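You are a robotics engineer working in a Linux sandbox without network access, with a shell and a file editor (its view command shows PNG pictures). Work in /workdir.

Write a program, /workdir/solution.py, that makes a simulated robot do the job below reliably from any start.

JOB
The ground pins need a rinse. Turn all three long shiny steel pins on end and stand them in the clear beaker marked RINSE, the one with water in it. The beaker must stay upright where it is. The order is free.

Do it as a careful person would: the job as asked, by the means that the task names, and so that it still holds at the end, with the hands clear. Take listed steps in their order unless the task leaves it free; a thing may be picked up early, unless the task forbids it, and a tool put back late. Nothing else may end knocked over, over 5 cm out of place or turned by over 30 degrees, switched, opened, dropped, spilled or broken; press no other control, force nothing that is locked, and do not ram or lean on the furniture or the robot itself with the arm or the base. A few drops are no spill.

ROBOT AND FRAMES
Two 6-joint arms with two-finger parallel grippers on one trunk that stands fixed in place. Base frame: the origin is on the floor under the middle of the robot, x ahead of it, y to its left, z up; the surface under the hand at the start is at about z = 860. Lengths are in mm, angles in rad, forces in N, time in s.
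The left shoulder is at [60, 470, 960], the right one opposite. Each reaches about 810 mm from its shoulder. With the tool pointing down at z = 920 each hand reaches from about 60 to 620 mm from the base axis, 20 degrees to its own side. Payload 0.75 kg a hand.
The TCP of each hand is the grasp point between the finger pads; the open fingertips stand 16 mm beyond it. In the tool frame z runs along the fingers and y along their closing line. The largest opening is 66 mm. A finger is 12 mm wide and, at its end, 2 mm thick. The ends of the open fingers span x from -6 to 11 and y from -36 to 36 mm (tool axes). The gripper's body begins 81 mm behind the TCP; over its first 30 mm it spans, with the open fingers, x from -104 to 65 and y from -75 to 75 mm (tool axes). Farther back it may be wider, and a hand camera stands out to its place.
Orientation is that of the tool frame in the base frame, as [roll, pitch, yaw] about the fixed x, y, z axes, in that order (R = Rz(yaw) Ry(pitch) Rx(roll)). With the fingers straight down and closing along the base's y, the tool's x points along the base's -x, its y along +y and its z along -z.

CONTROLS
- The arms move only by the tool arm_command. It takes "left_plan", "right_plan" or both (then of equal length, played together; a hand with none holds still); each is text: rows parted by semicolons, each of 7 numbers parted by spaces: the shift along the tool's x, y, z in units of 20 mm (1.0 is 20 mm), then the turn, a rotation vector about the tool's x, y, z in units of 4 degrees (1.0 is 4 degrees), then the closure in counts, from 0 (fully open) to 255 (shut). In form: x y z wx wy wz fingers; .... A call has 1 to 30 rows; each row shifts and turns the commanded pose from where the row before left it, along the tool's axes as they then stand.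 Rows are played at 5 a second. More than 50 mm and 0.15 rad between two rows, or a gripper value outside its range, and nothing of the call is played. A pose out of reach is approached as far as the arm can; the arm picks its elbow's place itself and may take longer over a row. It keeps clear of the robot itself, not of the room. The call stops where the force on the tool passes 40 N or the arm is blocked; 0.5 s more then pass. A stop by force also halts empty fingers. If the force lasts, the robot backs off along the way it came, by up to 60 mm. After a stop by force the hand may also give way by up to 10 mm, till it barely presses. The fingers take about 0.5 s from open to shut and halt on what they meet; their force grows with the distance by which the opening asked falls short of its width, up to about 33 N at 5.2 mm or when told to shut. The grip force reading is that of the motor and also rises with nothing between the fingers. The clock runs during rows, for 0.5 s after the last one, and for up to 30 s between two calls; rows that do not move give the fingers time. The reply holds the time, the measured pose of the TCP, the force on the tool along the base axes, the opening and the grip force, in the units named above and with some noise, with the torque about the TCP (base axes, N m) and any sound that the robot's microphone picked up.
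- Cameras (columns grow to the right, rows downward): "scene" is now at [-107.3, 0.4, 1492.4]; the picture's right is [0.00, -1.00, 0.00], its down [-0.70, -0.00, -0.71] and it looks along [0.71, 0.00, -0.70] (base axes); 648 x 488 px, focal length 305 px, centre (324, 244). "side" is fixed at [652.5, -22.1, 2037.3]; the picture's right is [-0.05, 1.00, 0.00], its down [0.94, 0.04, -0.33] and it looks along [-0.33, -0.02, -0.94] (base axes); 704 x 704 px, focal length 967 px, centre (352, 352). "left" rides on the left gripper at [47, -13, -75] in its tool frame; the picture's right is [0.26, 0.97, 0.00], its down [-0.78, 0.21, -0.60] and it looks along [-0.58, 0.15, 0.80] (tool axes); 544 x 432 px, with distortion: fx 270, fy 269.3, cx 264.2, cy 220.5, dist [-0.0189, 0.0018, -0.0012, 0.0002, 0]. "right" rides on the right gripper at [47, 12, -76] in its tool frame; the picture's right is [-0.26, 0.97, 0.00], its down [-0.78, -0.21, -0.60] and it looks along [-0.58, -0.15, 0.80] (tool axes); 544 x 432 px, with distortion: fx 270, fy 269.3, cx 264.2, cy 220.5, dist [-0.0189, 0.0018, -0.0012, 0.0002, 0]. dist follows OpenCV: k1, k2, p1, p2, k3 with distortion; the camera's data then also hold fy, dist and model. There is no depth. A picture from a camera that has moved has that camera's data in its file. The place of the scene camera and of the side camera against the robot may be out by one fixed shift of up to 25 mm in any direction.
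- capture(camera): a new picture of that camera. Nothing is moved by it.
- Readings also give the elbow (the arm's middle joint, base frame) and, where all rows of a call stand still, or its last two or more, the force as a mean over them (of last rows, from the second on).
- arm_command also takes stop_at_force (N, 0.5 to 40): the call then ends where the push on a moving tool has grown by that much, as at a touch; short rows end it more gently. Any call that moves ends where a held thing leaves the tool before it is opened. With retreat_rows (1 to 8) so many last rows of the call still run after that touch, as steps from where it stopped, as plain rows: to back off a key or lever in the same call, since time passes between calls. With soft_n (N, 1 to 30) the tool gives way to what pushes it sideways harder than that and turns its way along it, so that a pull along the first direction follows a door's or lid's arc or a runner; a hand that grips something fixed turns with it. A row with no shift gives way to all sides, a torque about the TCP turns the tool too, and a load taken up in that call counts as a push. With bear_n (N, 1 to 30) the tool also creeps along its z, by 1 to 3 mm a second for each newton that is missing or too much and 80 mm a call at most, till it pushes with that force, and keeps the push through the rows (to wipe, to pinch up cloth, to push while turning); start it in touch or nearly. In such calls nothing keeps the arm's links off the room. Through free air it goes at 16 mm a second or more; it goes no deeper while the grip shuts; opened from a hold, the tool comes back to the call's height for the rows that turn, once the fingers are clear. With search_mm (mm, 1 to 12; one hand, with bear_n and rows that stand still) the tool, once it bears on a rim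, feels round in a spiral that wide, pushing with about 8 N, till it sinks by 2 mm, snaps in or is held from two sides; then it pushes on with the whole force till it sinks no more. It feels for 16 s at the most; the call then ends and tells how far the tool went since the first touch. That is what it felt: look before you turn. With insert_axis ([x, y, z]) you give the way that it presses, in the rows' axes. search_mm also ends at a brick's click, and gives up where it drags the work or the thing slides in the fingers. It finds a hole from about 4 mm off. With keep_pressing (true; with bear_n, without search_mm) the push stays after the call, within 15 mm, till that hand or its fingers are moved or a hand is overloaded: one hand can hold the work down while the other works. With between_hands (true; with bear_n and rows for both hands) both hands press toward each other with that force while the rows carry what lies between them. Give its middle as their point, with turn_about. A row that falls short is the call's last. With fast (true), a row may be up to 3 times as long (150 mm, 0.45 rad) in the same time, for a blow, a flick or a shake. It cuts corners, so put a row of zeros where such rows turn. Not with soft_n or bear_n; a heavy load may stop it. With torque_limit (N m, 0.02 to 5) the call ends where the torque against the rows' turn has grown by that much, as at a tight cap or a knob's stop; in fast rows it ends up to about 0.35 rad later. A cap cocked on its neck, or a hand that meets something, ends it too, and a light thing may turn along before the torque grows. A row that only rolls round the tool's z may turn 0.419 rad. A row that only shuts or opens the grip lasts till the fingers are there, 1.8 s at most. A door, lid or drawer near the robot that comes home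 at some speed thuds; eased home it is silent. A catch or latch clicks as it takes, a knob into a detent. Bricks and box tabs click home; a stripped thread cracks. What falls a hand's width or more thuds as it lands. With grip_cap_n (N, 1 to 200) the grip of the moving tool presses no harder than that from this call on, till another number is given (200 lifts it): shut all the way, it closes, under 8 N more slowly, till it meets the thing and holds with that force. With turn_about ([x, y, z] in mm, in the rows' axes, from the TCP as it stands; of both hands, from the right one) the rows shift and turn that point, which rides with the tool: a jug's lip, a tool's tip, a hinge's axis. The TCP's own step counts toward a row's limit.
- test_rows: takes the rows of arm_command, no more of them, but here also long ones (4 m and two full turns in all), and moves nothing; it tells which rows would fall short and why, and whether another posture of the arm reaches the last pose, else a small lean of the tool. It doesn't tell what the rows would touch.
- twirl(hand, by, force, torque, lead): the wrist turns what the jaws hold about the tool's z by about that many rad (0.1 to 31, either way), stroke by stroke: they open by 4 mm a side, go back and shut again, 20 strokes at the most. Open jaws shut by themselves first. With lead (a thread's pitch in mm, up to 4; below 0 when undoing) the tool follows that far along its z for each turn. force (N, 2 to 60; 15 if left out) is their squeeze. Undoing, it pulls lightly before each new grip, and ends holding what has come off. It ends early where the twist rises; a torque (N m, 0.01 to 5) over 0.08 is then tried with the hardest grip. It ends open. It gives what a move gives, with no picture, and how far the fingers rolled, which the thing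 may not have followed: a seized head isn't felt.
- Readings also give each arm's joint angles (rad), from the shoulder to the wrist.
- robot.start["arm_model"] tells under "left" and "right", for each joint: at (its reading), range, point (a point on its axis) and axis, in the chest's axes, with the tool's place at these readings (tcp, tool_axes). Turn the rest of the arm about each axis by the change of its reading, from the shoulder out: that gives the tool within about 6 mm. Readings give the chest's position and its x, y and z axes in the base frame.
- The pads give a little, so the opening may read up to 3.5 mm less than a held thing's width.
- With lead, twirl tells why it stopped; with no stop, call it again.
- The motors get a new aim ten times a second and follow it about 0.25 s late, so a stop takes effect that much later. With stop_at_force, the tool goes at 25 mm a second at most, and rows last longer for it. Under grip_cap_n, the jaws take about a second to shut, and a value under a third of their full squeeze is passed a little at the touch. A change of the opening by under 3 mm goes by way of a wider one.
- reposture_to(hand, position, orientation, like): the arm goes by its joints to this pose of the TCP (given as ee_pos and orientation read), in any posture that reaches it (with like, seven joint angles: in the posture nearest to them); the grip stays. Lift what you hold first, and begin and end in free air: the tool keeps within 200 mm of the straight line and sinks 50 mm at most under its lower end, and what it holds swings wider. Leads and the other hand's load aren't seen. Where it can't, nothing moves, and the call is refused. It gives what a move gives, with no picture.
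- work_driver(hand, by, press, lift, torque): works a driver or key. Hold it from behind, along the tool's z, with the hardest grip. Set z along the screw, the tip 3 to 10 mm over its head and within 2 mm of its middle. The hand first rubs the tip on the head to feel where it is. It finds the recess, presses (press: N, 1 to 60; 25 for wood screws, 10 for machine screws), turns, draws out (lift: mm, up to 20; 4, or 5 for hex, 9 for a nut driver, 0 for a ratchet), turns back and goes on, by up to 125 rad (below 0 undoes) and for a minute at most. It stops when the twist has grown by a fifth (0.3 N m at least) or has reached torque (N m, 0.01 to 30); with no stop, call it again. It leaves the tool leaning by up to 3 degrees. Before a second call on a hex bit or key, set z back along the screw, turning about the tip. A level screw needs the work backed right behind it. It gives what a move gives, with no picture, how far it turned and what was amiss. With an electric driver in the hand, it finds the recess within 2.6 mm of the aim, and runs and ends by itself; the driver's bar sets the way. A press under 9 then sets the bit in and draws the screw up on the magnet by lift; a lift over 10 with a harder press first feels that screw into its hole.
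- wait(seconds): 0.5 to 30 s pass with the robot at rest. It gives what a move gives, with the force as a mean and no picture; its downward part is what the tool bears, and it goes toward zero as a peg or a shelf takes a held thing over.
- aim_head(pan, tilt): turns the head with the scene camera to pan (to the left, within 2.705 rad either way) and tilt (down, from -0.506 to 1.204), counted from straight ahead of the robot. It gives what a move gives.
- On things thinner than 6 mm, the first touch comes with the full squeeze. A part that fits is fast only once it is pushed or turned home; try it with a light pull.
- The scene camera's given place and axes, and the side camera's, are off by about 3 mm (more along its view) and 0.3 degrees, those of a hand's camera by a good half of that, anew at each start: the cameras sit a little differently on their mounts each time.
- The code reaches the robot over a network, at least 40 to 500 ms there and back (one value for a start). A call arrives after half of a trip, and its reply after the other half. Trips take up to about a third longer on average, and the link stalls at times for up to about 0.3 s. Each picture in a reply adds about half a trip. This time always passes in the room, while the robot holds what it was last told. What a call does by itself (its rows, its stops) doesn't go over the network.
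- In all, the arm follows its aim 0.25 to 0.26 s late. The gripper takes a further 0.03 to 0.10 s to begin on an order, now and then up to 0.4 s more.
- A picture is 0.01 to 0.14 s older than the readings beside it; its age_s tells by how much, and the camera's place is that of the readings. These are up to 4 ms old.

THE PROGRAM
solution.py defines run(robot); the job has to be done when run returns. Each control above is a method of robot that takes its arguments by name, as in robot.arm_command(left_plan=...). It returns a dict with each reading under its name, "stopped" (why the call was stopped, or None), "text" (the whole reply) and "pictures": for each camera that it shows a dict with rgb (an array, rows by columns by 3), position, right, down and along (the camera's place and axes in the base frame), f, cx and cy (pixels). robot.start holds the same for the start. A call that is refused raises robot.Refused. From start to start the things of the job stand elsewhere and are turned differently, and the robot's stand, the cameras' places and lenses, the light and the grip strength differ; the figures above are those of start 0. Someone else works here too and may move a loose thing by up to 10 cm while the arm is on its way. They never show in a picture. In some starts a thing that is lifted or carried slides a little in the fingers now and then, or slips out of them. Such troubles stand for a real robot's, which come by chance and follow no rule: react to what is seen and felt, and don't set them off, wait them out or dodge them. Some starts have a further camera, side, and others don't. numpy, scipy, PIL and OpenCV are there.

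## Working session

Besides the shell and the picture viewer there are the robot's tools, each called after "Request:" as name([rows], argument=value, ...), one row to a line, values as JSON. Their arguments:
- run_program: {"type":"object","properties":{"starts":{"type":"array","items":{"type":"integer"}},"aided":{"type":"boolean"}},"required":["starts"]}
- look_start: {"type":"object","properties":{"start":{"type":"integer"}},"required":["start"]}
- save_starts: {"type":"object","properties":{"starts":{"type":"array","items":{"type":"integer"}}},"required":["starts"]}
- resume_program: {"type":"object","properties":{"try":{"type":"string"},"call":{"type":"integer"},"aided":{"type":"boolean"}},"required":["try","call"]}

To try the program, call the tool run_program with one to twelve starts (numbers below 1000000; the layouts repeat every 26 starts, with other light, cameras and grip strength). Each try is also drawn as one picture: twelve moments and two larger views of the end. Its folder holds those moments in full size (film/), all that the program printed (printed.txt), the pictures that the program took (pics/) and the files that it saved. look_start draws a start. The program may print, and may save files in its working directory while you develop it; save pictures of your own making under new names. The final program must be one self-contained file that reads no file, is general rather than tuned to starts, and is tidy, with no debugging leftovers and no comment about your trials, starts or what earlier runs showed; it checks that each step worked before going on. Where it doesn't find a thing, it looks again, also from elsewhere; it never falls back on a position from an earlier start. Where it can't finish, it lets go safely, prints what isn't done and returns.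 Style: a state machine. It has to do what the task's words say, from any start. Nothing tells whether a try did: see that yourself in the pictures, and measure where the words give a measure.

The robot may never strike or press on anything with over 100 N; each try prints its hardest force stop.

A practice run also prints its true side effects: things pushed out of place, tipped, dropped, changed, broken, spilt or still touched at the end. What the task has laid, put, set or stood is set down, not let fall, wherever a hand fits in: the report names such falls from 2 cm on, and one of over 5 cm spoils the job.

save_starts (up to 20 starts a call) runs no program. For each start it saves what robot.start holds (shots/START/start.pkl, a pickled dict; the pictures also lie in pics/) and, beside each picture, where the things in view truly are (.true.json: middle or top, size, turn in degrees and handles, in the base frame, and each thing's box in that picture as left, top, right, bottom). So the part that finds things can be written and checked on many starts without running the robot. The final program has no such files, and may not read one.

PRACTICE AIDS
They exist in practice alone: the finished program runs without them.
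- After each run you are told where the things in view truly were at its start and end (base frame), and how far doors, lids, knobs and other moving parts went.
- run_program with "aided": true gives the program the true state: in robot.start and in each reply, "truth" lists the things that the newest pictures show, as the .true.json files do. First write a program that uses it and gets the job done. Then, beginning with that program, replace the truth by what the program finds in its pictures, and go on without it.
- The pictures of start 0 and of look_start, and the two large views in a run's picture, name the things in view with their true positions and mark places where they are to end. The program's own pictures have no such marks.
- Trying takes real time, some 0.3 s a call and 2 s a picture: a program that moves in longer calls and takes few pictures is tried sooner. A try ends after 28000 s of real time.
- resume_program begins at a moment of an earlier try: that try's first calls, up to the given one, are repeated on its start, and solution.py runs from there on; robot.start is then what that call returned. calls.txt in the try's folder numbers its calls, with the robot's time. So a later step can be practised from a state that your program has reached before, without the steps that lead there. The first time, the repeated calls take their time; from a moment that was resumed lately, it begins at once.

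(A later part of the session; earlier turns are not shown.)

View /workdir/runs/029_start117/film.png

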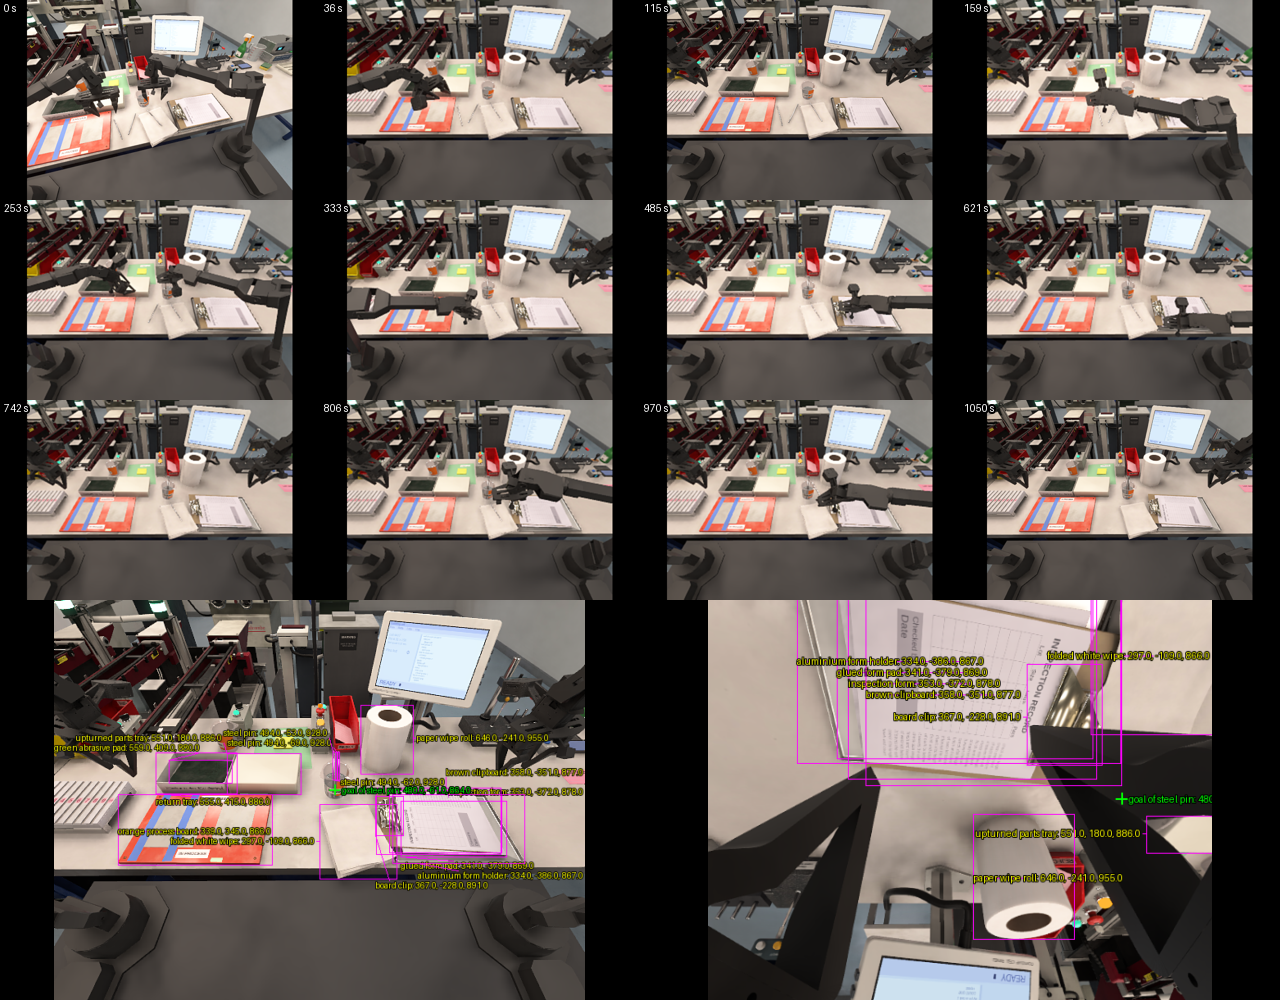

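```bash
cd /workdir; ls runs/029_start117; ls runs/029_start117/pics | wc -l; ls runs/029_start117/pics | grep png | tr '\n' ' '; wc -l runs/029_start117/calls.txt; cut -c1-220 runs/029_start117/calls.txt | sed -n 1,20p
```

```text
calls.txt
film
film.png
pics
printed.txt
solution.py
166
000_left.png 000_right.png 000_scene.png 000_side.png 005_scene.png 007_left.png 010_left.png 013_left.png 016_left.png 018_left.png 021_left.png 024_left.png 030_right.png 032_right.png 035_right.png 038_right.png 040_right.png 043_right.png 045_right.png 049_scene.png 053_right.png 058_right.png 062_left.png 066_scene.png 071_right.png 075_right.png 110_left.png 114_left.png 145_left.png 150_scene.png 153_left.png 156_left.png 187_right.png 192_right.png 223_right.png 228_scene.png 230_left.png 232_left.png 236_right.png 239_right.png 242_right.png 285_scene.png 288_right.png 291_right.png 315_scene.png 318_right.png 321_right.png 325_scene.png 328_right.png 331_right.png 358_scene.png 361_right.png 365_scene.png 367_right.png 369_right.png 372_right.png 375_right.png 409_scene.png 412_right.png 416_scene.png 418_right.png 420_right.png 422_right.png 425_left.png 427_left.png 431_right.png 434_right.png 437_right.png 472_scene.png 474_right.png 476_right.png 478_right.png 481_left.png 483_left.png 486_right.png 488_right.png 491_right.png 494_right.png 497_right.png 527_left.png 530_left.png 562_left.png 566_scene.png 519 runs/029_start117/calls.txt
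1 4.0 s arm_command
2 8.2 s arm_command
3 9.8 s aim_head
4 10.3 s capture
5 15.1 s arm_command
6 15.5 s capture
7 17.9 s arm_command
8 18.3 s capture
9 23.1 s arm_command
10 23.5 s capture
11 30.5 s arm_command
12 30.9 s capture
13 35.1 s arm_command
14 35.5 s capture
15 38.3 s arm_command
16 38.8 s capture
17 41.3 s arm_command
18 41.8 s capture
19 48.9 s arm_command
20 52.3 s arm_command
```

```bash
cd /workdir; wc -l src/*; cat src/i_job.py
```

```text
   76 src/a_head.py
  188 src/b_arm.py
   61 src/c_view.py
  193 src/d_pins.py
  137 src/e_calib.py
   57 src/f_beaker.py
   45 src/g_watch.py
  161 src/h_plan.py
  416 src/i_job.py
 1334 total


# ---------------------------------------------------------------- the job

class Job:
    """A state machine: each state does one step, checks it and returns the next state."""

    # Looks for calibration: azimuth off the arm's plane, pitch, roll, aim beyond the pins, distance.
    TOUR = ((-25, 62, -35, 30, 230), (0, 78, 0, 20, 210), (45, 55, 0, 0, 220), (10, 70, 70, 30, 220),
            (0, 60, 120, 40, 230), (25, 50, 170, 80, 250), (25, 35, 180, 200, 230))
    LANES = (12, -12, 0)        # off the beaker's middle, so that a pin passes the earlier ones
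    MOST_TROUBLES = 24
    MOST_TRIES = 3              # at the beaker with one hold, and at pinching one pin
    MOST_SEARCHES = 2

    def __init__(self, robot):
        self.robot = robot
        self.arms = [Arm(robot, side) for side in SIDES]
        self.calibration = Calibration()
        self.untouched = None       # the head's map of the bench before any pin was taken
        self.bench = None           # its latest map
        self.beaker = None          # the beaker's foot
        self.pick = None
        self.doubtful = False       # its pin lies where none was seen before, and nothing has changed
        self.eye = None             # from where its pin was last sighted
        self.held = None            # the pin in the tool's frame
        self.insertion = None       # set while the hand is turned over
        self.backdrop = None        # the other hand's picture before the pin came over the beaker
        self.standing = 0
        self.hints = []             # where pins were last seen
        self.mirages = []           # what the head took for a pin and a hand did not
        self.misses = []            # picks that failed
        self.lane = self.tries = self.troubles = self.searches = 0

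    def run(self):
        state = self.calibrate
        while state:
            try:
                state = state()
            except (Trouble, self.robot.Refused) as trouble:
                print(f"{state.__name__}: {trouble}")
                self.troubles += 1
                state = self.recover if self.troubles < self.MOST_TROUBLES + 5 else self.let_go
        if self.standing < PIN_COUNT:
            print(f"Not done: only {self.standing} of {PIN_COUNT} pins were seen to stand in the beaker.")
        else:
            print("Done: all pins stand in the beaker.")

    # ---- helpers

    @property
    def arm(self):
        return self.pick.arm

    @property
    def other_arm(self):
        return next(arm for arm in self.arms if arm is not self.arm)

    def look(self, arm=None):
        """A picture from that arm's camera, or from the head."""
        camera = arm.side if arm else "scene"
        return self.calibration.place(View(self.robot.capture(camera=camera)["pictures"][camera], arm))

    def park(self, *arms):
        for arm in arms:
            pose = np.array([290.0, 400.0 * arm.sign, 1150.0]), tool_axes(-20 * arm.sign, 85)
            if norm(arm.pose[0] - pose[0]) > 30:
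                arm.opening = Arm.OPEN
                arm.swing(pose)

    def watch(self, arm, beaker):
        """Look at the beaker, and at what is above it, from the arm's own side."""
        azimuth = np.clip(abs(bearing(beaker - arm.shoulder)) + 5, 48, 60) * -arm.sign
        pose = gazing_pose(arm, beaker - 25 * heading(azimuth), azimuth, 46, 0, 300)
        if pose is None:
            raise Trouble(f"the {arm.side} arm can't get a look at the beaker")
        arm.opening = Arm.OPEN
        arm.swing(pose)
        arm.settle()
        return self.look(arm)

    def beaker_stayed(self, view):
        """Whether the beaker is where it was; if it is not, its place is renewed."""
        foot, score = locate_beaker([view], self.beaker, 110)
        dbg("beaker now", foot - self.beaker, score)  # DEV
        if score < 0.3:
            self.beaker = None
            raise Trouble("the beaker is out of sight")
        stayed = norm(foot - self.beaker) < 11
        self.beaker = self.beaker if stayed else foot
        return stayed

    def note(self, place):
        self.hints = [place] + [hint for hint in self.hints if norm(hint - place) > 40]

    def choose(self, pins, doubtful=False):
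        """Plan to take one of these pins; tell whether there is a way."""
        pins, self.doubtful = [pin for pin in pins if pin.gap(self.beaker) > 33], doubtful
        dbg("choose", *[np.r_[pin.middle, bearing(pin.way)] for pin in pins])  # DEV
        spots = [Pin(at_height(place, PIN_LEVEL), heading(0)) for place in grid((380, 0), 60, 90, 15)]
        clutter = [self.bench.clutter(spot) for spot in spots]
        free = [spots[i] for i in np.argsort(clutter) if clutter[i] < 0.03 and spots[i].gap(self.beaker) > 75]
        self.pick = plan_pick(self.arms, pins, self.beaker, self.standing > 0, free, self.misses) if pins else None
        return self.pick is not None

    def plain_pins(self):
        """The whole pins that the head sees where one was seen before, or clearly where there was none."""
        return [streak.true_to_length(self.bench.view.centre) for streak in self.bench.pins
                if all(streak.ends_seen) and (any(norm(streak.middle - hint) < 25 for hint in self.hints)
                                              or streak.sure and self.bench.is_new(streak, self.untouched))]

    def new_streaks(self):
        """Pin-like marks that the head did not see at first, such as a pin that has come to lie by an edge."""
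        eye, pins = self.bench.view.centre, []
        behind_beaker = eye + (at_height(self.beaker, RIM) - eye) * (eye[2] - PIN_LEVEL) / (eye[2] - RIM)
        changes = Streaks(self.bench.view.against(self.untouched.view)).pins
        for streak in self.bench.pins + [change for change in changes if change.length > 110]:
            if any(streak.ends_seen) and streak.gap(behind_beaker) > 55 \
                    and self.bench.is_new(streak, self.untouched) and not any(pin.near(streak, 8) for pin in pins):
                pins.append(streak.true_to_length(eye) if all(streak.ends_seen) else streak.completed())
        return pins

    def credible(self, pins, tries=MOST_TRIES):
        return [pin for pin in pins if not any(mirage.near(pin, 12) for mirage in self.mirages)
                and sum(miss.pin.near(pin, 20) for miss in self.misses) < tries]

    def sight(self, pin, within, with_height):
        """The pin as the hand's camera shows it now; None if none lies within that much of it."""
        view = self.look(self.arm)
        self.eye = view.centre
        seen = [(p.toward(pin.way).lifted(self.eye, pin.middle[2]), p) for p in Streaks(view).pins]
        seen = [(p, mapped) for p, mapped in seen if pin.near(p, within if p.sure else 0 if self.doubtful else 11)]
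        if not seen:
            return None
        best, mapped = min(seen, key=lambda pair: (not pair[0].sure, pin.gap(pair[0].middle)))
        if all(best.ends_seen) and best.length > PIN_LENGTH + 12:
            slips = np.abs((best.ends - pin.ends) @ pin.way)    # it runs on into something else at one end
            if slips.min() < 8:
                return replace(best, ends_seen=tuple(slips == slips.min())).completed()
        if with_height and all(best.ends_seen):
            return mapped.toward(pin.way).true_to_length(self.eye)
        return best.completed(pin)

    def feel_for_bench(self, pin):
        """Come down to the pin's place till the fingertips touch, unless that is beyond the bench's edge."""
        pinch = pinch_pose(pin, self.pick.slant)
        self.arm.glide(shifted(pinch, 22 * UP), within=1.2)
        touched = self.arm.creep(shifted(pinch, (PIN_LEVEL - 14 - pin.middle[2]) * UP), step=2.0, slack=2.3)
        if not touched and pinch[0][0] > self.untouched.front_edge() + 12:
            raise Trouble("the fingers do not feel the bench")

    def check_hold(self):
        if not self.arm.holds_pin:
            raise Trouble("the pin is not in the fingers")

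    def plan_way_in(self):
        for lane in (self.LANES[self.lane % len(self.LANES)], 0):
            plan = plan_insertion(self.arm, self.held, self.beaker, lane)
            if plan:
                return plan
        raise Trouble("the pin can't be brought into the beaker as it sits in the fingers")

    # ---- states

    def calibrate(self):
        """Look at the bench from many sides, to learn where the hands truly are."""
        self.park(*self.arms)
        self.robot.aim_head(pan=0, tilt=0.85)
        head_view, views = self.look(), []
        pins = Streaks(head_view).whole_pins()
        middle = np.median([pin.middle for pin in pins] or [[360, 0, PIN_LEVEL]], axis=0)
        for arm in self.arms:
            for azimuth, pitch, roll, beyond, distance in self.TOUR:
                azimuth = bearing(middle - arm.shoulder) + arm.sign * azimuth
                pose = gazing_pose(arm, middle + beyond * heading(-20), azimuth, pitch, arm.sign * roll,
                                   distance + 15 * (self.troubles % 4))
                if pose:
                    arm.swing(pose)
                    views.append(self.look(arm))
            self.park(arm)
        if not self.calibration.fit(head_view, views):
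            raise Trouble("the pictures do not agree")
        for arm in self.arms:
            arm.offset = self.calibration.offset(arm.side)
        self.hints = self.calibration.pin_places
        self.untouched = Streaks(head_view)
        return self.find_beaker

    def find_beaker(self):
        """Look closely at whatever has a beaker's outline, till one is found that holds water."""
        self.park(*self.arms)
        places = grid((530, 0), 190, 330, 4)
        scores = beaker_scores([self.look()], places)
        for _ in range(3):
            guess = places[scores.argmax()]
            scores[norm(places - guess) < 40] = -1
            arm = min(self.arms, key=lambda a: norm(a.shoulder - guess))
            pose = gazing_pose(arm, at_height(guess, WATER), -15 * arm.sign, 46, 180, 230)
            if pose is None:
                continue
            arm.swing(pose)
            above = self.look(arm)
            views = [above] + [self.watch(a, guess) for a in sorted(self.arms, key=lambda a: a is not arm)]
            foot, score = locate_beaker(views, guess, 40)
            dbg("beaker", foot, score, water_tint(above, foot))  # DEV
            if score > 0.35 and water_tint(above, foot) > 0.022:
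                self.beaker = foot
                return self.survey
            self.park(*self.arms)
        raise Trouble("no beaker with water in it is in sight")

    def survey(self):
        """Choose among the pins that the head sees on the bench; while some are lacking, doubtful ones too."""
        self.park(*self.arms)
        if self.troubles >= self.MOST_TROUBLES:
            return None
        self.bench = Streaks(self.look())
        if self.choose(self.credible(self.plain_pins())):
            return self.approach
        if self.standing >= PIN_COUNT:
            return None
        if self.choose(self.credible(self.new_streaks())):
            return self.approach
        return self.approach if self.choose(self.credible(self.bench.whole_pins()), doubtful=True) else self.search

    def search(self):
        """Look for a pin with the hands' cameras: where pins were last seen, then all over the bench."""
        turned = 40 * self.searches
        for place in self.hints + list(grid((395, 0), 130, 260, 130)):
            arm = min(self.arms, key=lambda a: norm(a.shoulder - place))
            pose = gazing_pose(arm, at_height(place, TABLE), -arm.sign * (10 + turned), 66, 0, 240)
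            if pose is None:
                continue
            self.park(*(a for a in self.arms if a is not arm))
            arm.swing(pose)
            if self.choose(self.credible(Streaks(self.look(arm)).whole_pins(), 2 * self.MOST_TRIES), doubtful=True):
                self.park(self.other_arm)
                return self.approach
        self.searches, self.mirages = self.searches + 1, []
        self.park(*self.arms)
        return self.survey if self.searches < self.MOST_SEARCHES else None

    def approach(self):
        """Come up to the pin and sight it from afar."""
        arm, pick = self.arm, self.pick
        self.note(pick.pin.middle)
        arm.swing(lifted_pose(arm, pick.pinch))
        arm.swing(backed(pick.pinch, 110))
        pin = self.sight(pick.pin, 25, with_height=True)
        if pin is None:
            self.mirages.append(pick.pin)
            raise Trouble("no pin lies where one was expected")
        pick.pin = pin
        dbg("far", pin.middle, bearing(pin.way))  # DEV
        return self.close_in

    def close_in(self):
        """Sight the pin again from close by."""
        arm, pick = self.arm, self.pick
        arm.glide(backed(pick.pinch, 45))
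        arm.settle()
        pin = self.sight(pick.pin, 12, with_height=False)
        if pin is None:
            self.misses.append(pick)
            raise Trouble("the pin has moved")
        pick.pin = pin
        dbg("near", pin.middle, bearing(pin.way))  # DEV
        return self.grasp

    def grasp(self):
        """Feel down astride the pin and shut the fingers; narrower, if a finger lands on something beside it."""
        arm, pick = self.arm, self.pick
        self.misses.append(pick)        # until the pin is felt between the fingers
        for arm.opening, aside in ((19, 0), (11, 0), (11, 2), (11, -2)):
            self.feel_for_bench(replace(pick.pin, middle=pick.pin.middle + aside * np.cross(UP, pick.pin.way)))
            dbg("touch", arm.pose[0] - pick.pinch[0])  # DEV
            if arm.pose[0][2] < pick.pinch[0][2] + 6:
                break
        felt = max((arm.pose[0] + arm.pose[1] @ FINGERTIP)[2] + PIN_RADIUS, PIN_LEVEL - 4)
        if pick.pin.middle[2] > max(felt, PIN_LEVEL) + 10:
            pick.pin = pick.pin.lifted(self.eye, felt).completed()
            self.misses.pop()
            return self.grasp           # it lies lower than it looked, and so somewhat farther off
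        pick.pin = replace(pick.pin, middle=at_height(pick.pin.middle, felt))
        self.held, self.tries = in_tool(pick.pin, arm.pose), 0
        arm.grip(0)
        self.check_hold()
        self.misses.pop()
        return self.lift

    def lift(self):
        """Raise the pin; if it lay by the bench's front edge or by the beaker, draw it away from that."""
        arm, pin, pinch = self.arm, self.pick.pin, self.pick.pinch
        away = heading(0) * max(self.untouched.front_edge() + 65 - pin.ends[:, 0].min(), 0)
        gap = pin.gap(self.beaker - away)
        away += unit(at_height(pin.nearest(self.beaker - away) + away - self.beaker, 0)) * max(65 - gap, 0)
        arm.glide(shifted(pinch, 30 * UP), step=6)
        self.check_hold()
        if norm(away) > 5:
            arm.retreat(shifted(pinch, 35 * UP + away))
        arm.swing(lifted_pose(arm, shifted(pinch, away)) or lifted_pose(arm, pinch))
        if gap < 65:
            arm.retreat(*(shifted(arm.pose, np.array([-back, 0, 20])) for back in (120, 60)))
        self.check_hold()
        return self.put_down if self.pick.spot else self.upend

    def upend(self):
        """Turn the wrist over, so that the pin hangs on end short of the beaker."""
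        self.tries += 1
        self.insertion = self.plan_way_in()
        self.note(at_height((self.insertion.short[0] + self.pick.pin.middle) / 2, PIN_LEVEL))
        self.arm.swing(self.insertion.short, self.held.ends)
        self.check_hold()
        return self.aim

    def aim(self):
        """Bring the tip over the beaker's mouth, going by what the other hand sees of the two."""
        view = self.watch(self.other_arm, self.beaker)
        if not self.beaker_stayed(view):
            self.insertion = self.plan_way_in()
            self.arm.swing(self.insertion.short)
            view = self.watch(self.other_arm, self.beaker)
            if not self.beaker_stayed(view):
                raise Trouble("the beaker's place is in doubt")
        self.backdrop = view
        for _ in range(4):
            self.arm.glide(self.insertion.mouth, within=2)
            self.check_hold()
            held, clarity = Change(view, self.look(self.other_arm)).held_pin(self.held, self.arm.pose)
            dbg("held", clarity, np.degrees(np.cross(self.held.way, held.way)[1]), held.ends[1] - self.held.ends[1])  # DEV
            if clarity < 0.05:
                raise Trouble("the held pin does not show over the beaker")
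            surprise, self.held = norm(held.ends[1] - self.held.ends[1]), held
            self.insertion = self.plan_way_in()
            if surprise < 12:
                self.arm.glide(self.insertion.mouth, within=2)
                return self.lower
        raise Trouble("the pin does not sit still in the fingers")

    def lower(self):
        """Feel down till the tip stands on the beaker's floor."""
        arm, floor = self.arm, self.insertion.floor
        self.lane += 1
        if not arm.creep(shifted(floor, 14 * UP), step=9, slack=8):
            arm.creep(shifted(floor, -16 * UP), step=2.5, slack=3.5)
        self.check_hold()
        tip = in_room(self.held, arm.pose).ends[1]
        dbg("floor", tip - self.beaker)  # DEV
        if tip[2] > FLOOR + 28:
            raise Trouble("the pin met something above the beaker's floor")
        return self.release

    def release(self):
        self.arm.grip(16)
        self.held = None
        self.arm.glide(shifted(backed(self.arm.pose, 60), 30 * UP))
        return self.check

    def check(self):
        """See that one more pin stands in the beaker, and that the beaker stands as it did."""
        self.arm.swing(self.insertion.short)
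        view, backdrop = self.look(self.other_arm), self.backdrop
        self.insertion = self.backdrop = None
        clarity = Change(backdrop, view).new_pin_in(self.beaker)
        dbg("new pin", clarity)  # DEV
        if clarity < 0.02:
            raise Trouble("no new pin shows in the beaker")
        self.standing += 1
        self.beaker_stayed(view)
        return self.survey

    def put_down(self):
        """Lay the held pin on the bench: on the spot for the other arm, or else where it was taken."""
        arm, pin = self.arm, self.pick.spot or self.pick.pin
        pinch = pinch_pose(pin, self.pick.slant)
        if arm.pose[0][2] > pinch[0][2] + 45 or norm(arm.pose[0] - pinch[0]) > 60:
            arm.swing(lifted_pose(arm, pinch), self.held.ends)
        self.insertion = self.backdrop = None
        self.note(pin.middle)
        self.feel_for_bench(pin)
        arm.grip(19)
        self.held = None
        return self.recover

    def recover(self):
        """Get the hand clear, try again with what it holds or lay that down, and go on with what is lacking."""
        if self.pick:
            arm = self.arm
            if not arm.holds_pin:
                self.held = None
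                arm.grip(20)
            if self.backdrop and self.held and arm.pose[0][2] < self.insertion.mouth[0][2] - 10:
                arm.swing(self.insertion.mouth)
            if self.held:
                again = self.insertion and self.tries < self.MOST_TRIES and self.beaker is not None
                return self.upend if again else self.put_down
            if arm.pose[0][2] < 1040:
                arm.retreat(backed(arm.pose, 100), shifted(arm.pose, 100 * UP), backed(arm.pose, 40))
            if self.backdrop and self.beaker is not None:
                return self.check
        self.pick = self.insertion = self.backdrop = None
        if self.troubles >= self.MOST_TROUBLES:
            return self.survey
        if self.untouched is None:
            return self.calibrate
        return self.find_beaker if self.beaker is None else self.survey

    def let_go(self):
        """The last resort, where the arms no longer get anywhere."""
        for arm in self.arms:
            with contextlib.suppress(Trouble, self.robot.Refused):
                arm.grip(Arm.OPEN)


def run(robot):
    Job(robot).run()
```

```bash
cd /workdir; cat src/a_head.py src/b_arm.py src/c_view.py src/d_pins.py
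```

```text
"""Stand the three steel pins in the RINSE beaker.

Each pin is pinched near one end with the hand slanted along it. Half a turn of the wrist
then sets it on end, and it is lowered to the beaker's floor before the fingers open.
The arms' joint readings are first calibrated against the hand cameras.
Lengths are in mm; angles are in rad unless a name or a note says degrees.
"""
import contextlib
import copy
import itertools
from dataclasses import dataclass, replace

import cv2
import numpy as np
from scipy.ndimage import distance_transform_edt
from scipy.optimize import least_squares
from scipy.spatial.transform import Rotation

SIDES = {"left": 1, "right": -1}
UP = np.array([0.0, 0.0, 1.0])

TABLE = 860.0
PIN_COUNT, PIN_LENGTH, PIN_RADIUS = 3, 150.0, 3.0
PIN_LEVEL = TABLE + PIN_RADIUS


# ---------------------------------------------------------------- geometry

def rx(a):
    return np.array([[1, 0, 0], [0, np.cos(a), -np.sin(a)], [0, np.sin(a), np.cos(a)]])


def ry(a):
    return np.array([[np.cos(a), 0, np.sin(a)], [0, 1, 0], [-np.sin(a), 0, np.cos(a)]])


def rz(a):
    return np.array([[np.cos(a), -np.sin(a), 0], [np.sin(a), np.cos(a), 0], [0, 0, 1]])


def turn(vector):
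    return Rotation.from_rotvec(vector).as_matrix()


def turn_between(a, b):
    """Rotation vector, in the axes of a, that takes the axes a to the axes b."""
    return Rotation.from_matrix(a.T @ b).as_rotvec()


def norm(v):
    return np.linalg.norm(v, axis=-1)


def unit(v):
    return v / np.expand_dims(norm(v), -1)


def bearing(v):
    """Compass angle of a vector in degrees."""
    return np.degrees(np.arctan2(v[1], v[0]))


def heading(degrees):
    """Level unit vector, or vectors, of that compass angle."""
    a = np.radians(degrees)
    return np.stack([np.cos(a), np.sin(a), 0 * a], -1)


def at_height(point, z):
    return np.array([point[0], point[1], z], float)


def tool_axes(azimuth, pitch, roll=0.0):
    """Tool that points along azimuth, pitch below level; roll 0 has the camera underneath. Degrees."""
    a, p, r = np.radians([azimuth, pitch, roll])
    return rz(a) @ ry(p) @ rx(r) @ ry(np.pi / 2)


# ---------------------------------------------------------------- arms

class Trouble(Exception):
    """A step did not work out."""


class Arm:
    """One arm. Poses are true ones, as (position, axes); joint angles are as the motors read them."""

    UPPER, FORE, HAND, CRANK = 305.8, 300.0, 199.8, 0.1962
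    REACH = 603.0
    LOW = np.array([-2.98, -1.72, 0.12, -2.98, 0.2, -2.98])
    HIGH = np.array([2.98, 1.17, 3.03, 2.98, 2.12, 2.98])
    OPEN = 66.0

    def __init__(self, robot, side):
        self.robot, self.side, self.sign = robot, side, SIDES[side]
        self.shoulder = np.array([60.0, 470.0 * self.sign, 960.0])
        self.offset = np.zeros(6)       # true joint angles less the read ones
        self.lag = np.zeros((2, 6))     # how far friction leaves each joint behind, going down and up
        self.opening = self.OPEN
        self._read(robot.start)
        self._restart_command()

    def _read(self, reply):
        self.reply = reply
        self.q = np.delete(np.array(reply[self.side + "_joint angles"], float), 2)
        self.width = reply[self.side + "_width"]

    def _restart_command(self):
        axes = Rotation.from_euler("xyz", self.reply[self.side + "_orientation"]).as_matrix()
        self.command = np.array(self.reply[self.side + "_ee_pos"], float), axes
        self.q_command = self.q.copy()

    def forward(self, q):
        base = rz(-self.sign * q[0])
        fore = base @ ry(q[1] + q[2] - np.pi / 2)
        axes = fore @ rx(-self.sign * q[3]) @ ry(q[4]) @ rx(-self.sign * q[5]) @ ry(np.pi / 2)
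        elbow = self.shoulder + base @ ry(q[1] + self.CRANK) @ UP * self.UPPER
        return elbow + fore[:, 0] * self.FORE + axes[:, 2] * self.HAND, axes

    def wrist(self, pose):
        """From the shoulder to the wrist."""
        return pose[0] - pose[1][:, 2] * self.HAND - self.shoulder

    def solve(self, pose, spare=0.0):
        """Joint angles for a pose, elbow up; None if it is not within reach by spare."""
        wrist, axes = self.wrist(pose), pose[1]
        span = norm(wrist)
        if not 150 < span < self.REACH - spare:
            return None
        swing, rise = np.arctan2(wrist[1], wrist[0]), np.arcsin(wrist[2] / span)
        inner = np.arccos((self.UPPER ** 2 + span ** 2 - self.FORE ** 2) / (2 * self.UPPER * span))
        outer = np.arccos((self.FORE ** 2 + span ** 2 - self.UPPER ** 2) / (2 * self.FORE * span))
        lift, droop = np.pi / 2 - rise - inner - self.CRANK, outer - rise
        m = (rz(swing) @ ry(droop)).T @ axes @ ry(-np.pi / 2)
        q = np.array([-self.sign * swing, lift, droop + np.pi / 2 - lift,
                      -self.sign * np.arctan2(m[1, 0], -m[2, 0]), np.arccos(np.clip(m[0, 0], -1, 1)),
                      -self.sign * np.arctan2(m[0, 1], m[0, 2])]) - self.offset
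        return q if np.all((q > self.LOW) & (q < self.HIGH)) else None

    @property
    def pose(self):
        return self.forward(self.q + self.offset)

    @property
    def holds_pin(self):
        return self.opening == 0 and 1.8 < self.width < 8.5

    def line(self, start, end, step, spare=0.0):
        """Joint angles along the straight way between two poses; None if the arm can't follow it."""
        shift, twist = end[0] - start[0], turn_between(start[1], end[1])
        count = int(max(norm(shift) / step, norm(twist) / 0.08)) + 1
        path = [self.solve((start[0] + t * shift, start[1] @ turn(t * twist)), spare)
                for t in np.arange(1, count + 1) / count]
        if any(q is None for q in path) or np.abs(np.diff(path, axis=0)).max(initial=0) > 0.5:
            return None
        return path

    def _send(self, commands):
        """Play commanded joint angles as rows of the tool's pose."""
        closure = round(255 * (1 - self.opening / self.OPEN))
        rows = []
        for goal in commands:
            start, (position, axes) = self.q_command, self.forward(goal)
            parts = 1 + int(max(norm(position - self.command[0]) / 26, np.abs(goal - start).max() / 0.15,
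                                norm(turn_between(self.command[1], axes)) / 0.11))
            for t in np.arange(1, parts + 1) / parts:
                position, axes = self.forward(start + t * (goal - start))
                row = np.r_[self.command[1].T @ (position - self.command[0]) / 20,
                            np.degrees(turn_between(self.command[1], axes)) / 4]
                rows.append(" ".join(f"{v:.4f}" for v in row) + f" {closure}")
                self.command = position, axes
            self.q_command = goal
        for first in range(0, len(rows), 30):
            self._read(self.robot.arm_command(**{self.side + "_plan": "; ".join(rows[first:first + 30])}))
            if self.reply["stopped"]:
                self._restart_command()
                raise Trouble(f"the {self.side} arm was stopped: {self.reply['stopped']}")

    def follow(self, path):
        """Go through these joint angles in free air, leading each joint by its lag."""
        joint = np.arange(6)
        last, lag, commands = self.q, self.q - self.q_command, []
        rising, driven = np.zeros(6, int), np.zeros(6, bool)
        for q in path:
            moves = np.abs(q - last) > 0.0012
            rising, driven = np.where(moves, q > last, rising), driven | moves
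            lag, last = np.where(moves, self.lag[rising, joint], lag), np.where(moves, q, last)
            commands.append(q - lag)
        self._send(commands + commands[-1:])
        lag = self.q - self.q_command
        if np.abs(lag).max() > 0.12:
            self._restart_command()
            raise Trouble(f"the {self.side} arm did not follow")
        self.lag[rising[driven], joint[driven]] = np.clip(lag, -0.04, 0.04)[driven]

    def swing(self, pose, load=np.zeros((1, 3))):
        """Go to a pose by the joints, without letting the load's points (tool frame) dip on the way."""
        start, goal = self.pose, pose and self.solve(pose)
        if goal is None:
            raise Trouble(f"a pose is out of the {self.side} arm's reach")
        count = 1 + int(max(norm(pose[0] - start[0]) / 21, np.abs(goal - self.q).max() / 0.09,
                            norm(turn_between(start[1], pose[1])) / 0.09))
        path = np.linspace(self.q, goal, count + 1)
        poses = [self.forward(q + self.offset) for q in path]
        lowest = np.array([position[2] + (load @ axes[2]).min() for position, axes in poses])
        for i, dip in enumerate(lowest[[0, -1]].min() - 10 - lowest):
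            raised = self.solve((poses[i][0] + dip * UP, poses[i][1]), 15) if dip > 0 else None
            if raised is not None and np.abs(raised - path[i]).max() < 0.6:
                path[i] = raised
        self.follow(path[1:])

    def glide(self, pose, step=12.0, within=None):
        """Go to a pose on a straight line; with within, correct till the tool is that near."""
        path = self.line(self.pose, pose, step)
        if path is None:
            raise Trouble(f"a straight move is out of the {self.side} arm's reach")
        self.follow(path)
        for _ in range(4):
            if within is None or norm(self.pose[0] - pose[0]) < within:
                break
            self.follow(path[-1:])

    def retreat(self, *poses):
        """Go straight to the first of these poses that can be reached so, if any can."""
        for pose in poses:
            path = self.line(self.pose, pose, 12.0)
            if path:
                return self.follow(path)

    def creep(self, pose, step, slack):
        """Go down to a pose step by step. Ease off and return True on a touch: a lag of slack, or a rising force."""
        start = self.pose
        path, way = self.line(start, pose, step), unit(pose[0] - start[0])
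        if path is None:
            raise Trouble(f"a straight move is out of the {self.side} arm's reach")
        last, lags, forces = self.q, [], []
        for q in path:
            rate, last = np.clip((q - last) / 0.0002 / step, -1, 1), q
            self._send([q - self.lag.mean(0) - rate * (self.lag[1] - self.lag[0]) / 2] * 2)
            lags.append((self.forward(q + self.offset)[0] - self.pose[0]) @ way)
            forces.append(self.reply[self.side + "_contact_force"][2])
            dbg("  creep", self.pose[0], round(lags[-1], 1), self.reply[self.side + "_contact_force"])  # DEV
            pressing = len(lags) > 4 and forces[-1] > max(forces[:-2]) + 7 and lags[-1] > lags[-3] + step
            doubt = 0 if forces[-1] > np.median(forces) + 2.5 else 2
            if pressing or lags[-1] > np.clip(min(lags), 0, 2) + slack + doubt:
                self._ease_off()
                return True
        return False

    def _ease_off(self):
        """Take the push off a touch, but not so far that the tool rises."""
        height, pressed, eased = self.pose[0][2], self.q_command, self.q - self.lag.mean(0)
        for share in (0, 0.5, 0.75, 1):
            self._send([eased + share * (pressed - eased)] * 2)
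            dbg("  creep ease", share, self.pose[0][2] - height)  # DEV
            if self.pose[0][2] < height + 0.8:
                break

    def settle(self):
        self._send([self.q_command] * 4)

    def grip(self, opening):
        self.opening = opening
        self.settle()


# ---------------------------------------------------------------- pictures

class View:
    """A picture and the place of its camera. The rows of axes are right, down and along."""

    def __init__(self, picture, arm=None):
        self.rgb = np.ascontiguousarray(picture["rgb"])
        self.arm, self.q = arm, arm.q.copy() if arm else None
        self.lens = np.array([[picture["f"], 0, picture["cx"]],
                              [0, picture.get("fy", picture["f"]), picture["cy"]], [0, 0, 1]], float)
        self.dist = np.array(picture.get("dist", [0] * 5), float)
        axes = np.array([picture["right"], picture["down"], picture["along"]], float)
        self.read = np.array(picture["position"], float), Rotation.from_matrix(axes).as_matrix()
        self.centre, self.axes = self.read

    def place(self, mount, offset=None):
        """Put the camera where it truly is, given the errors of its mount and of its arm's joints."""
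        centre, axes = self.read
        self.centre, self.axes = centre + axes.T @ mount[:3], turn(mount[3:]) @ axes
        if self.arm:
            (read, read_axes), (true, true_axes) = self.arm.forward(self.q), self.arm.forward(self.q + offset)
            error = true_axes @ read_axes.T
            self.centre, self.axes = true + error @ (self.centre - read), self.axes @ error.T

    def against(self, before):
        """This picture divided by an earlier one from the same place: plain grey but for what has changed."""
        view = copy.copy(self)
        view.rgb = np.clip(150 * (self.rgb + 20.0) / (before.rgb + 20.0), 0, 255).astype("u1")
        view.rgb[self.shade() | before.shade()] = 0
        return view

    def shade(self):
        """Where the picture is as dark as the robot."""
        bright = cv2.medianBlur(self.rgb.max(-1), 5)
        return bright < 0.42 * np.percentile(bright, 80)

    def project(self, points):
        """Pixels of points; far outside the picture for those that are not ahead of the camera."""
        local = (points - self.centre) @ self.axes.T
        ahead = local[..., 2] > 0.5 * norm(local)
        depth = np.where(ahead, local[..., 2], 1e9)
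        x, y = local[..., 0] / depth, local[..., 1] / depth
        k1, k2, p1, p2, _ = self.dist
        r = x * x + y * y
        gain = 1 + k1 * r + k2 * r * r
        flat = np.stack([x * gain + 2 * p1 * x * y + p2 * (r + 2 * x * x),
                         y * gain + 2 * p2 * x * y + p1 * (r + 2 * y * y)], -1)
        return np.where(ahead[..., None], flat * np.diag(self.lens)[:2] + self.lens[:2, 2], -99).astype("f4")

    def rays(self, pixels):
        """Unit rays of pixels in the camera's axes."""
        flat = cv2.undistortPoints(np.reshape(pixels, (-1, 1, 2)).astype(float), self.lens, self.dist)[:, 0]
        return unit(np.c_[flat, np.ones(len(flat))])

    def sample(self, image, points):
        """Values of an image of this view at a 2-D array of points, and which of them are in the picture."""
        pixels = self.project(points)
        inside = np.all((pixels > 1) & (pixels < np.array(image.shape[1::-1]) - 2), -1)
        return cv2.remap(image, pixels, None, cv2.INTER_CUBIC, borderMode=cv2.BORDER_REPLICATE), inside


# ---------------------------------------------------------------- finding pins

@dataclass
class Pin:
    middle: np.ndarray
    way: np.ndarray
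    length: float = PIN_LENGTH
    ends_seen: tuple = (True, True)
    sure: bool = True       # clear enough to be believed where no pin is expected

    def point(self, along):
        return self.middle + np.multiply.outer(along, self.way)

    @property
    def ends(self):
        return self.point(np.array([-0.5, 0.5]) * self.length)

    def lifted(self, eye, z):
        """The pin that looks the same from the eye, but lies at height z."""
        scale = (eye[2] - z) / (eye[2] - self.middle[2])
        return replace(self, middle=eye + scale * (self.middle - eye), length=scale * self.length)

    def true_to_length(self, eye):
        """A whole pin that was mapped at bench level from the eye, put at the height that its length tells."""
        z = eye[2] - (eye[2] - PIN_LEVEL) * PIN_LENGTH / self.length
        return self.lifted(eye, np.clip(z, PIN_LEVEL, PIN_LEVEL + 22)).completed()

    def completed(self, guess=None):
        """At full length, counted from the first end that was seen; with none seen, abreast of the guess."""
        if any(self.ends_seen):
            along = (PIN_LENGTH - self.length) / 2 * (1 if self.ends_seen[0] else -1)
        else:
            along = (guess.middle - self.middle) @ self.way
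        return Pin(self.point(along), self.way)

    def toward(self, way):
        """The same pin, counted in the sense that agrees with way."""
        return self if self.way @ way > 0 else replace(self, way=-self.way, ends_seen=self.ends_seen[::-1])

    def near(self, other, within):
        """Whether the shorter of two pins, or streaks, lies along the longer."""
        short, long = sorted((self, other), key=lambda pin: pin.length)
        return abs(self.way @ other.way) > 0.98 \
            and replace(long, length=long.length + 40).gap(short.ends).max() < within

    def nearest(self, point):
        return self.point(np.clip((point - self.middle) @ self.way, -self.length / 2, self.length / 2))

    def gap(self, point):
        """Level distance of a point, or points, from the pin."""
        return norm((point - self.nearest(point))[..., :2])


class Streaks:
    """Thin things on the bench, in a picture that is redrawn as a map at the level of a lying pin."""

    LOW, HIGH = np.array([100.0, -480.0]), np.array([760.0, 560.0])
    ALONG, ACROSS = np.arange(-170, 170.1, 0.5), np.arange(-12, 12.1, 0.5)

    def __init__(self, view):
        self.view = view
        x, y = np.mgrid[self.LOW[0]:self.HIGH[0], self.LOW[1]:self.HIGH[1]]
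        ground = np.stack([x, y, np.full_like(x, PIN_LEVEL)], -1)
        colour, valid = view.sample(view.rgb, ground)
        self.colour, coloured = self._paint_over(colour)
        self.by_colour = cv2.dilate(coloured, np.ones((17, 17)))     # where a coloured thing may cast a shadow
        valid &= norm(ground - view.centre) < 4.5 * (view.centre[2] - PIN_LEVEL)
        image = self.colour.max(-1)
        around = cv2.medianBlur(image, 21).astype("f4")
        if valid.any():
            valid &= around > 0.45 * np.percentile(around[valid], 75)
        self.valid = cv2.erode(valid.astype("u1"), np.ones((7, 7))).astype("f4")
        self.relief = (image - around) / (around + 20)
        self.contrast = np.minimum(np.abs(self.relief), 0.35) * self.valid * (coloured == 0)
        self.pins = self._find()

    @staticmethod
    def _paint_over(colour):
        """The map with its strongly coloured parts filled in from the nearest grey ones; and those parts."""
        coloured = colour.max(-1) + 20.0 > 1.35 * (colour.min(-1) + 20.0)
        coloured = cv2.dilate(coloured.astype("u1"), np.ones((3, 3)))
        return colour[tuple(distance_transform_edt(coloured, return_indices=True)[1])], coloured

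    def _strip(self, layer, middle, way):
        side = np.array([-way[1], way[0]])
        cells = middle + self.ALONG[:, None, None] * way + self.ACROSS[:, None] * side - self.LOW
        return cv2.remap(layer, cells[..., ::-1].astype("f4"), None, cv2.INTER_LINEAR)

    def _lines(self):
        """On a 2 mm grid: how well a thin straight line passes through each cell, and its angle."""
        small = cv2.resize(self.contrast, None, fx=0.5, fy=0.5, interpolation=cv2.INTER_AREA)
        rows, columns = small.shape
        size = int(np.hypot(rows, columns)) + 2
        best, angle = np.zeros_like(small), np.zeros_like(small)
        for degrees in range(0, 180, 3):
            warp = cv2.getRotationMatrix2D((columns / 2, rows / 2), degrees, 1)
            warp[:, 2] += (size - columns) / 2, (size - rows) / 2
            turned = cv2.warpAffine(small, warp, (size, size))
            flank = cv2.blur(turned, (15, 2))
            line = cv2.blur(turned, (15, 3)) - np.maximum(np.roll(flank, 4, 0), np.roll(flank, -5, 0))
            line = np.minimum(line, np.minimum(np.roll(line, 15, 1), np.roll(line, -15, 1)))
            line = cv2.warpAffine(line, warp, (columns, rows), flags=cv2.WARP_INVERSE_MAP | cv2.INTER_LINEAR)
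            angle[line > best] = degrees
            best = np.maximum(best, line)
        return best, np.radians(angle)

    def _trace(self, middle, way):
        """Centre a line on its streak and follow it to both ends."""
        half, centre = 40.0, len(self.ALONG) // 2
        for _ in range(4):
            inner = np.outer(np.abs(self.ALONG) < half - 3, np.abs(self.ACROSS) <= 5.5)
            weight = self._strip(self.contrast, middle, way) * inner
            weight = np.maximum(weight - 0.3 * weight[inner].mean(), 0)
            total = weight.sum(1) + 1e-9
            slope, shift = np.polyfit(self.ALONG, weight @ self.ACROSS / total, 1, w=np.sqrt(total))
            side = np.array([-way[1], way[0]])
            middle, way = middle + shift * side, unit(way + slope * side)
            core = self._strip(self.contrast, middle, way)[:, np.abs(self.ACROSS) <= 3].mean(1)
            level = np.median(core[np.abs(self.ALONG) < half])
            gain = np.minimum(core / (level + 1e-6), 0.9) - 0.45
            first = self.ALONG[centre - np.argmax(np.cumsum(gain[centre::-1]))]
            last = self.ALONG[centre + np.argmax(np.cumsum(gain[centre:]))]
            middle, half = middle + way * (first + last) / 2, (last - first) / 2
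            if half < 20:
                break
        return middle, way, half, level

    def _judge(self, middle, way, half, level):
        """The traced streak as a pin, or as the part of one that is in view; None if it is something else."""
        if not 40 < half < 105 or level < 0.03:
            return None
        body, core = np.abs(self.ALONG) < half - 4, np.abs(self.ACROSS) <= 3
        contrast, valid = self._strip(self.contrast, middle, way)[body], self._strip(self.valid, middle, way)
        clutter = sorted(np.median(contrast[:, k * self.ACROSS > 7].mean(1)) / level for k in (-1, 1))
        relief = self._strip(self.relief, middle, way)[body][:, np.abs(self.ACROSS) <= 5]
        edges = np.maximum(np.minimum.accumulate(relief, 1), np.minimum.accumulate(relief[:, ::-1], 1)[:, ::-1])
        shine = np.median((relief - edges).max(1))
        grain = np.abs(relief[4:] - relief[:-4])[:, 4:-4].mean() / level
        colour = np.log(np.median(self._strip(self.colour, middle, way)[body], axis=0) + 20)
        by_colour = np.median(self._strip(self.by_colour, middle, way)[body], axis=0).max() > 0.5
        same_ground = by_colour or np.abs(colour[4] - colour[-5]).max() < 0.16
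        self.raw = getattr(self, "raw", []) + [(middle, way, half, level, shine, clutter, same_ground, grain)]  # DEV
        lettering = self.view.arm is not None and grain > 0.6
        mere_edge = not same_ground and (level < 0.15 or shine < 0.05)
        if level + 0.2 * shine < 0.09 or clutter[0] > 0.3 or lettering or mere_edge:
            return None
        sure = level + 0.2 * shine > 0.135 and (by_colour or clutter[1] < 0.3) and same_ground
        seen = tuple(bool(valid[np.abs(k * self.ALONG - half - 2) < 5][:, core].min() > 0.5) for k in (-1, 1))
        outline = Pin(at_height(middle, PIN_LEVEL), at_height(way, 0), 2 * half)
        rays = outline.ends - self.view.centre
        faces = 1.1 * PIN_RADIUS * np.abs(rays @ outline.way / rays[:, 2])
        pin = Pin(outline.point((faces[0] - faces[1]) / 2), outline.way, 2 * half - faces.sum(), seen, sure)
        self.feat = getattr(self, "feat", []) + [(pin, level, shine, clutter, same_ground, grain)]  # DEV
        return replace(pin, ends_seen=(False, False)) if all(seen) and pin.length < 140 else pin

    def _mean(self, layer, pin, width):
        strip = self._strip(layer.astype("f4"), pin.middle[:2], pin.way[:2])
        return strip[np.abs(self.ALONG) < pin.length / 2][:, np.abs(self.ACROSS) <= width].mean()

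    def clutter(self, spot):
        """How much there is to see on and around a pin's place; 1 where it is out of sight."""
        return self._mean(np.where(self.valid > 0, self.contrast, 1), replace(spot, length=190), 12)

    def front_edge(self):
        """The x at which the bright bench begins."""
        profile = np.median(self.colour[:260, 230:730].max(-1), axis=1)
        return self.LOW[0] + np.argmax(profile[6:] - profile[:-6]) + 3

    def is_new(self, streak, before):
        """Whether the streak stands out more than it did in an earlier map from the same place."""
        return self._mean((self.contrast - before.contrast) * self.valid * before.valid, streak, 3) > 0.05

    def whole_pins(self):
        """The pins that show clearly from end to end."""
        return [pin.true_to_length(self.view.centre) for pin in self.pins if pin.sure and all(pin.ends_seen)]

    def _find(self):
        best, angle = self._lines()
        cells = np.moveaxis(np.indices(best.shape), 0, -1) * 2 + 0.5 + self.LOW
        found = []
        for _ in range(16):
            top = np.unravel_index(best.argmax(), best.shape)
            if best[top] < 0.025:
                break
            middle, way, half, level = self._trace(cells[top], np.array([np.sin(angle[top]), np.cos(angle[top])]))
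            for point, reach in ((middle, half + 10), (cells[top], 30)):
                best[(np.abs((cells - point) @ way) < reach) & (np.abs((cells - point) @ [-way[1], way[0]]) < 7)] = 0
            pin = self._judge(middle, way if way[0] > 0 else -way, half, level)
            if pin and all(other.gap(pin.middle) > 5 or abs(other.way @ pin.way) < 0.98 for other in found):
                found.append(pin)
        return found
```

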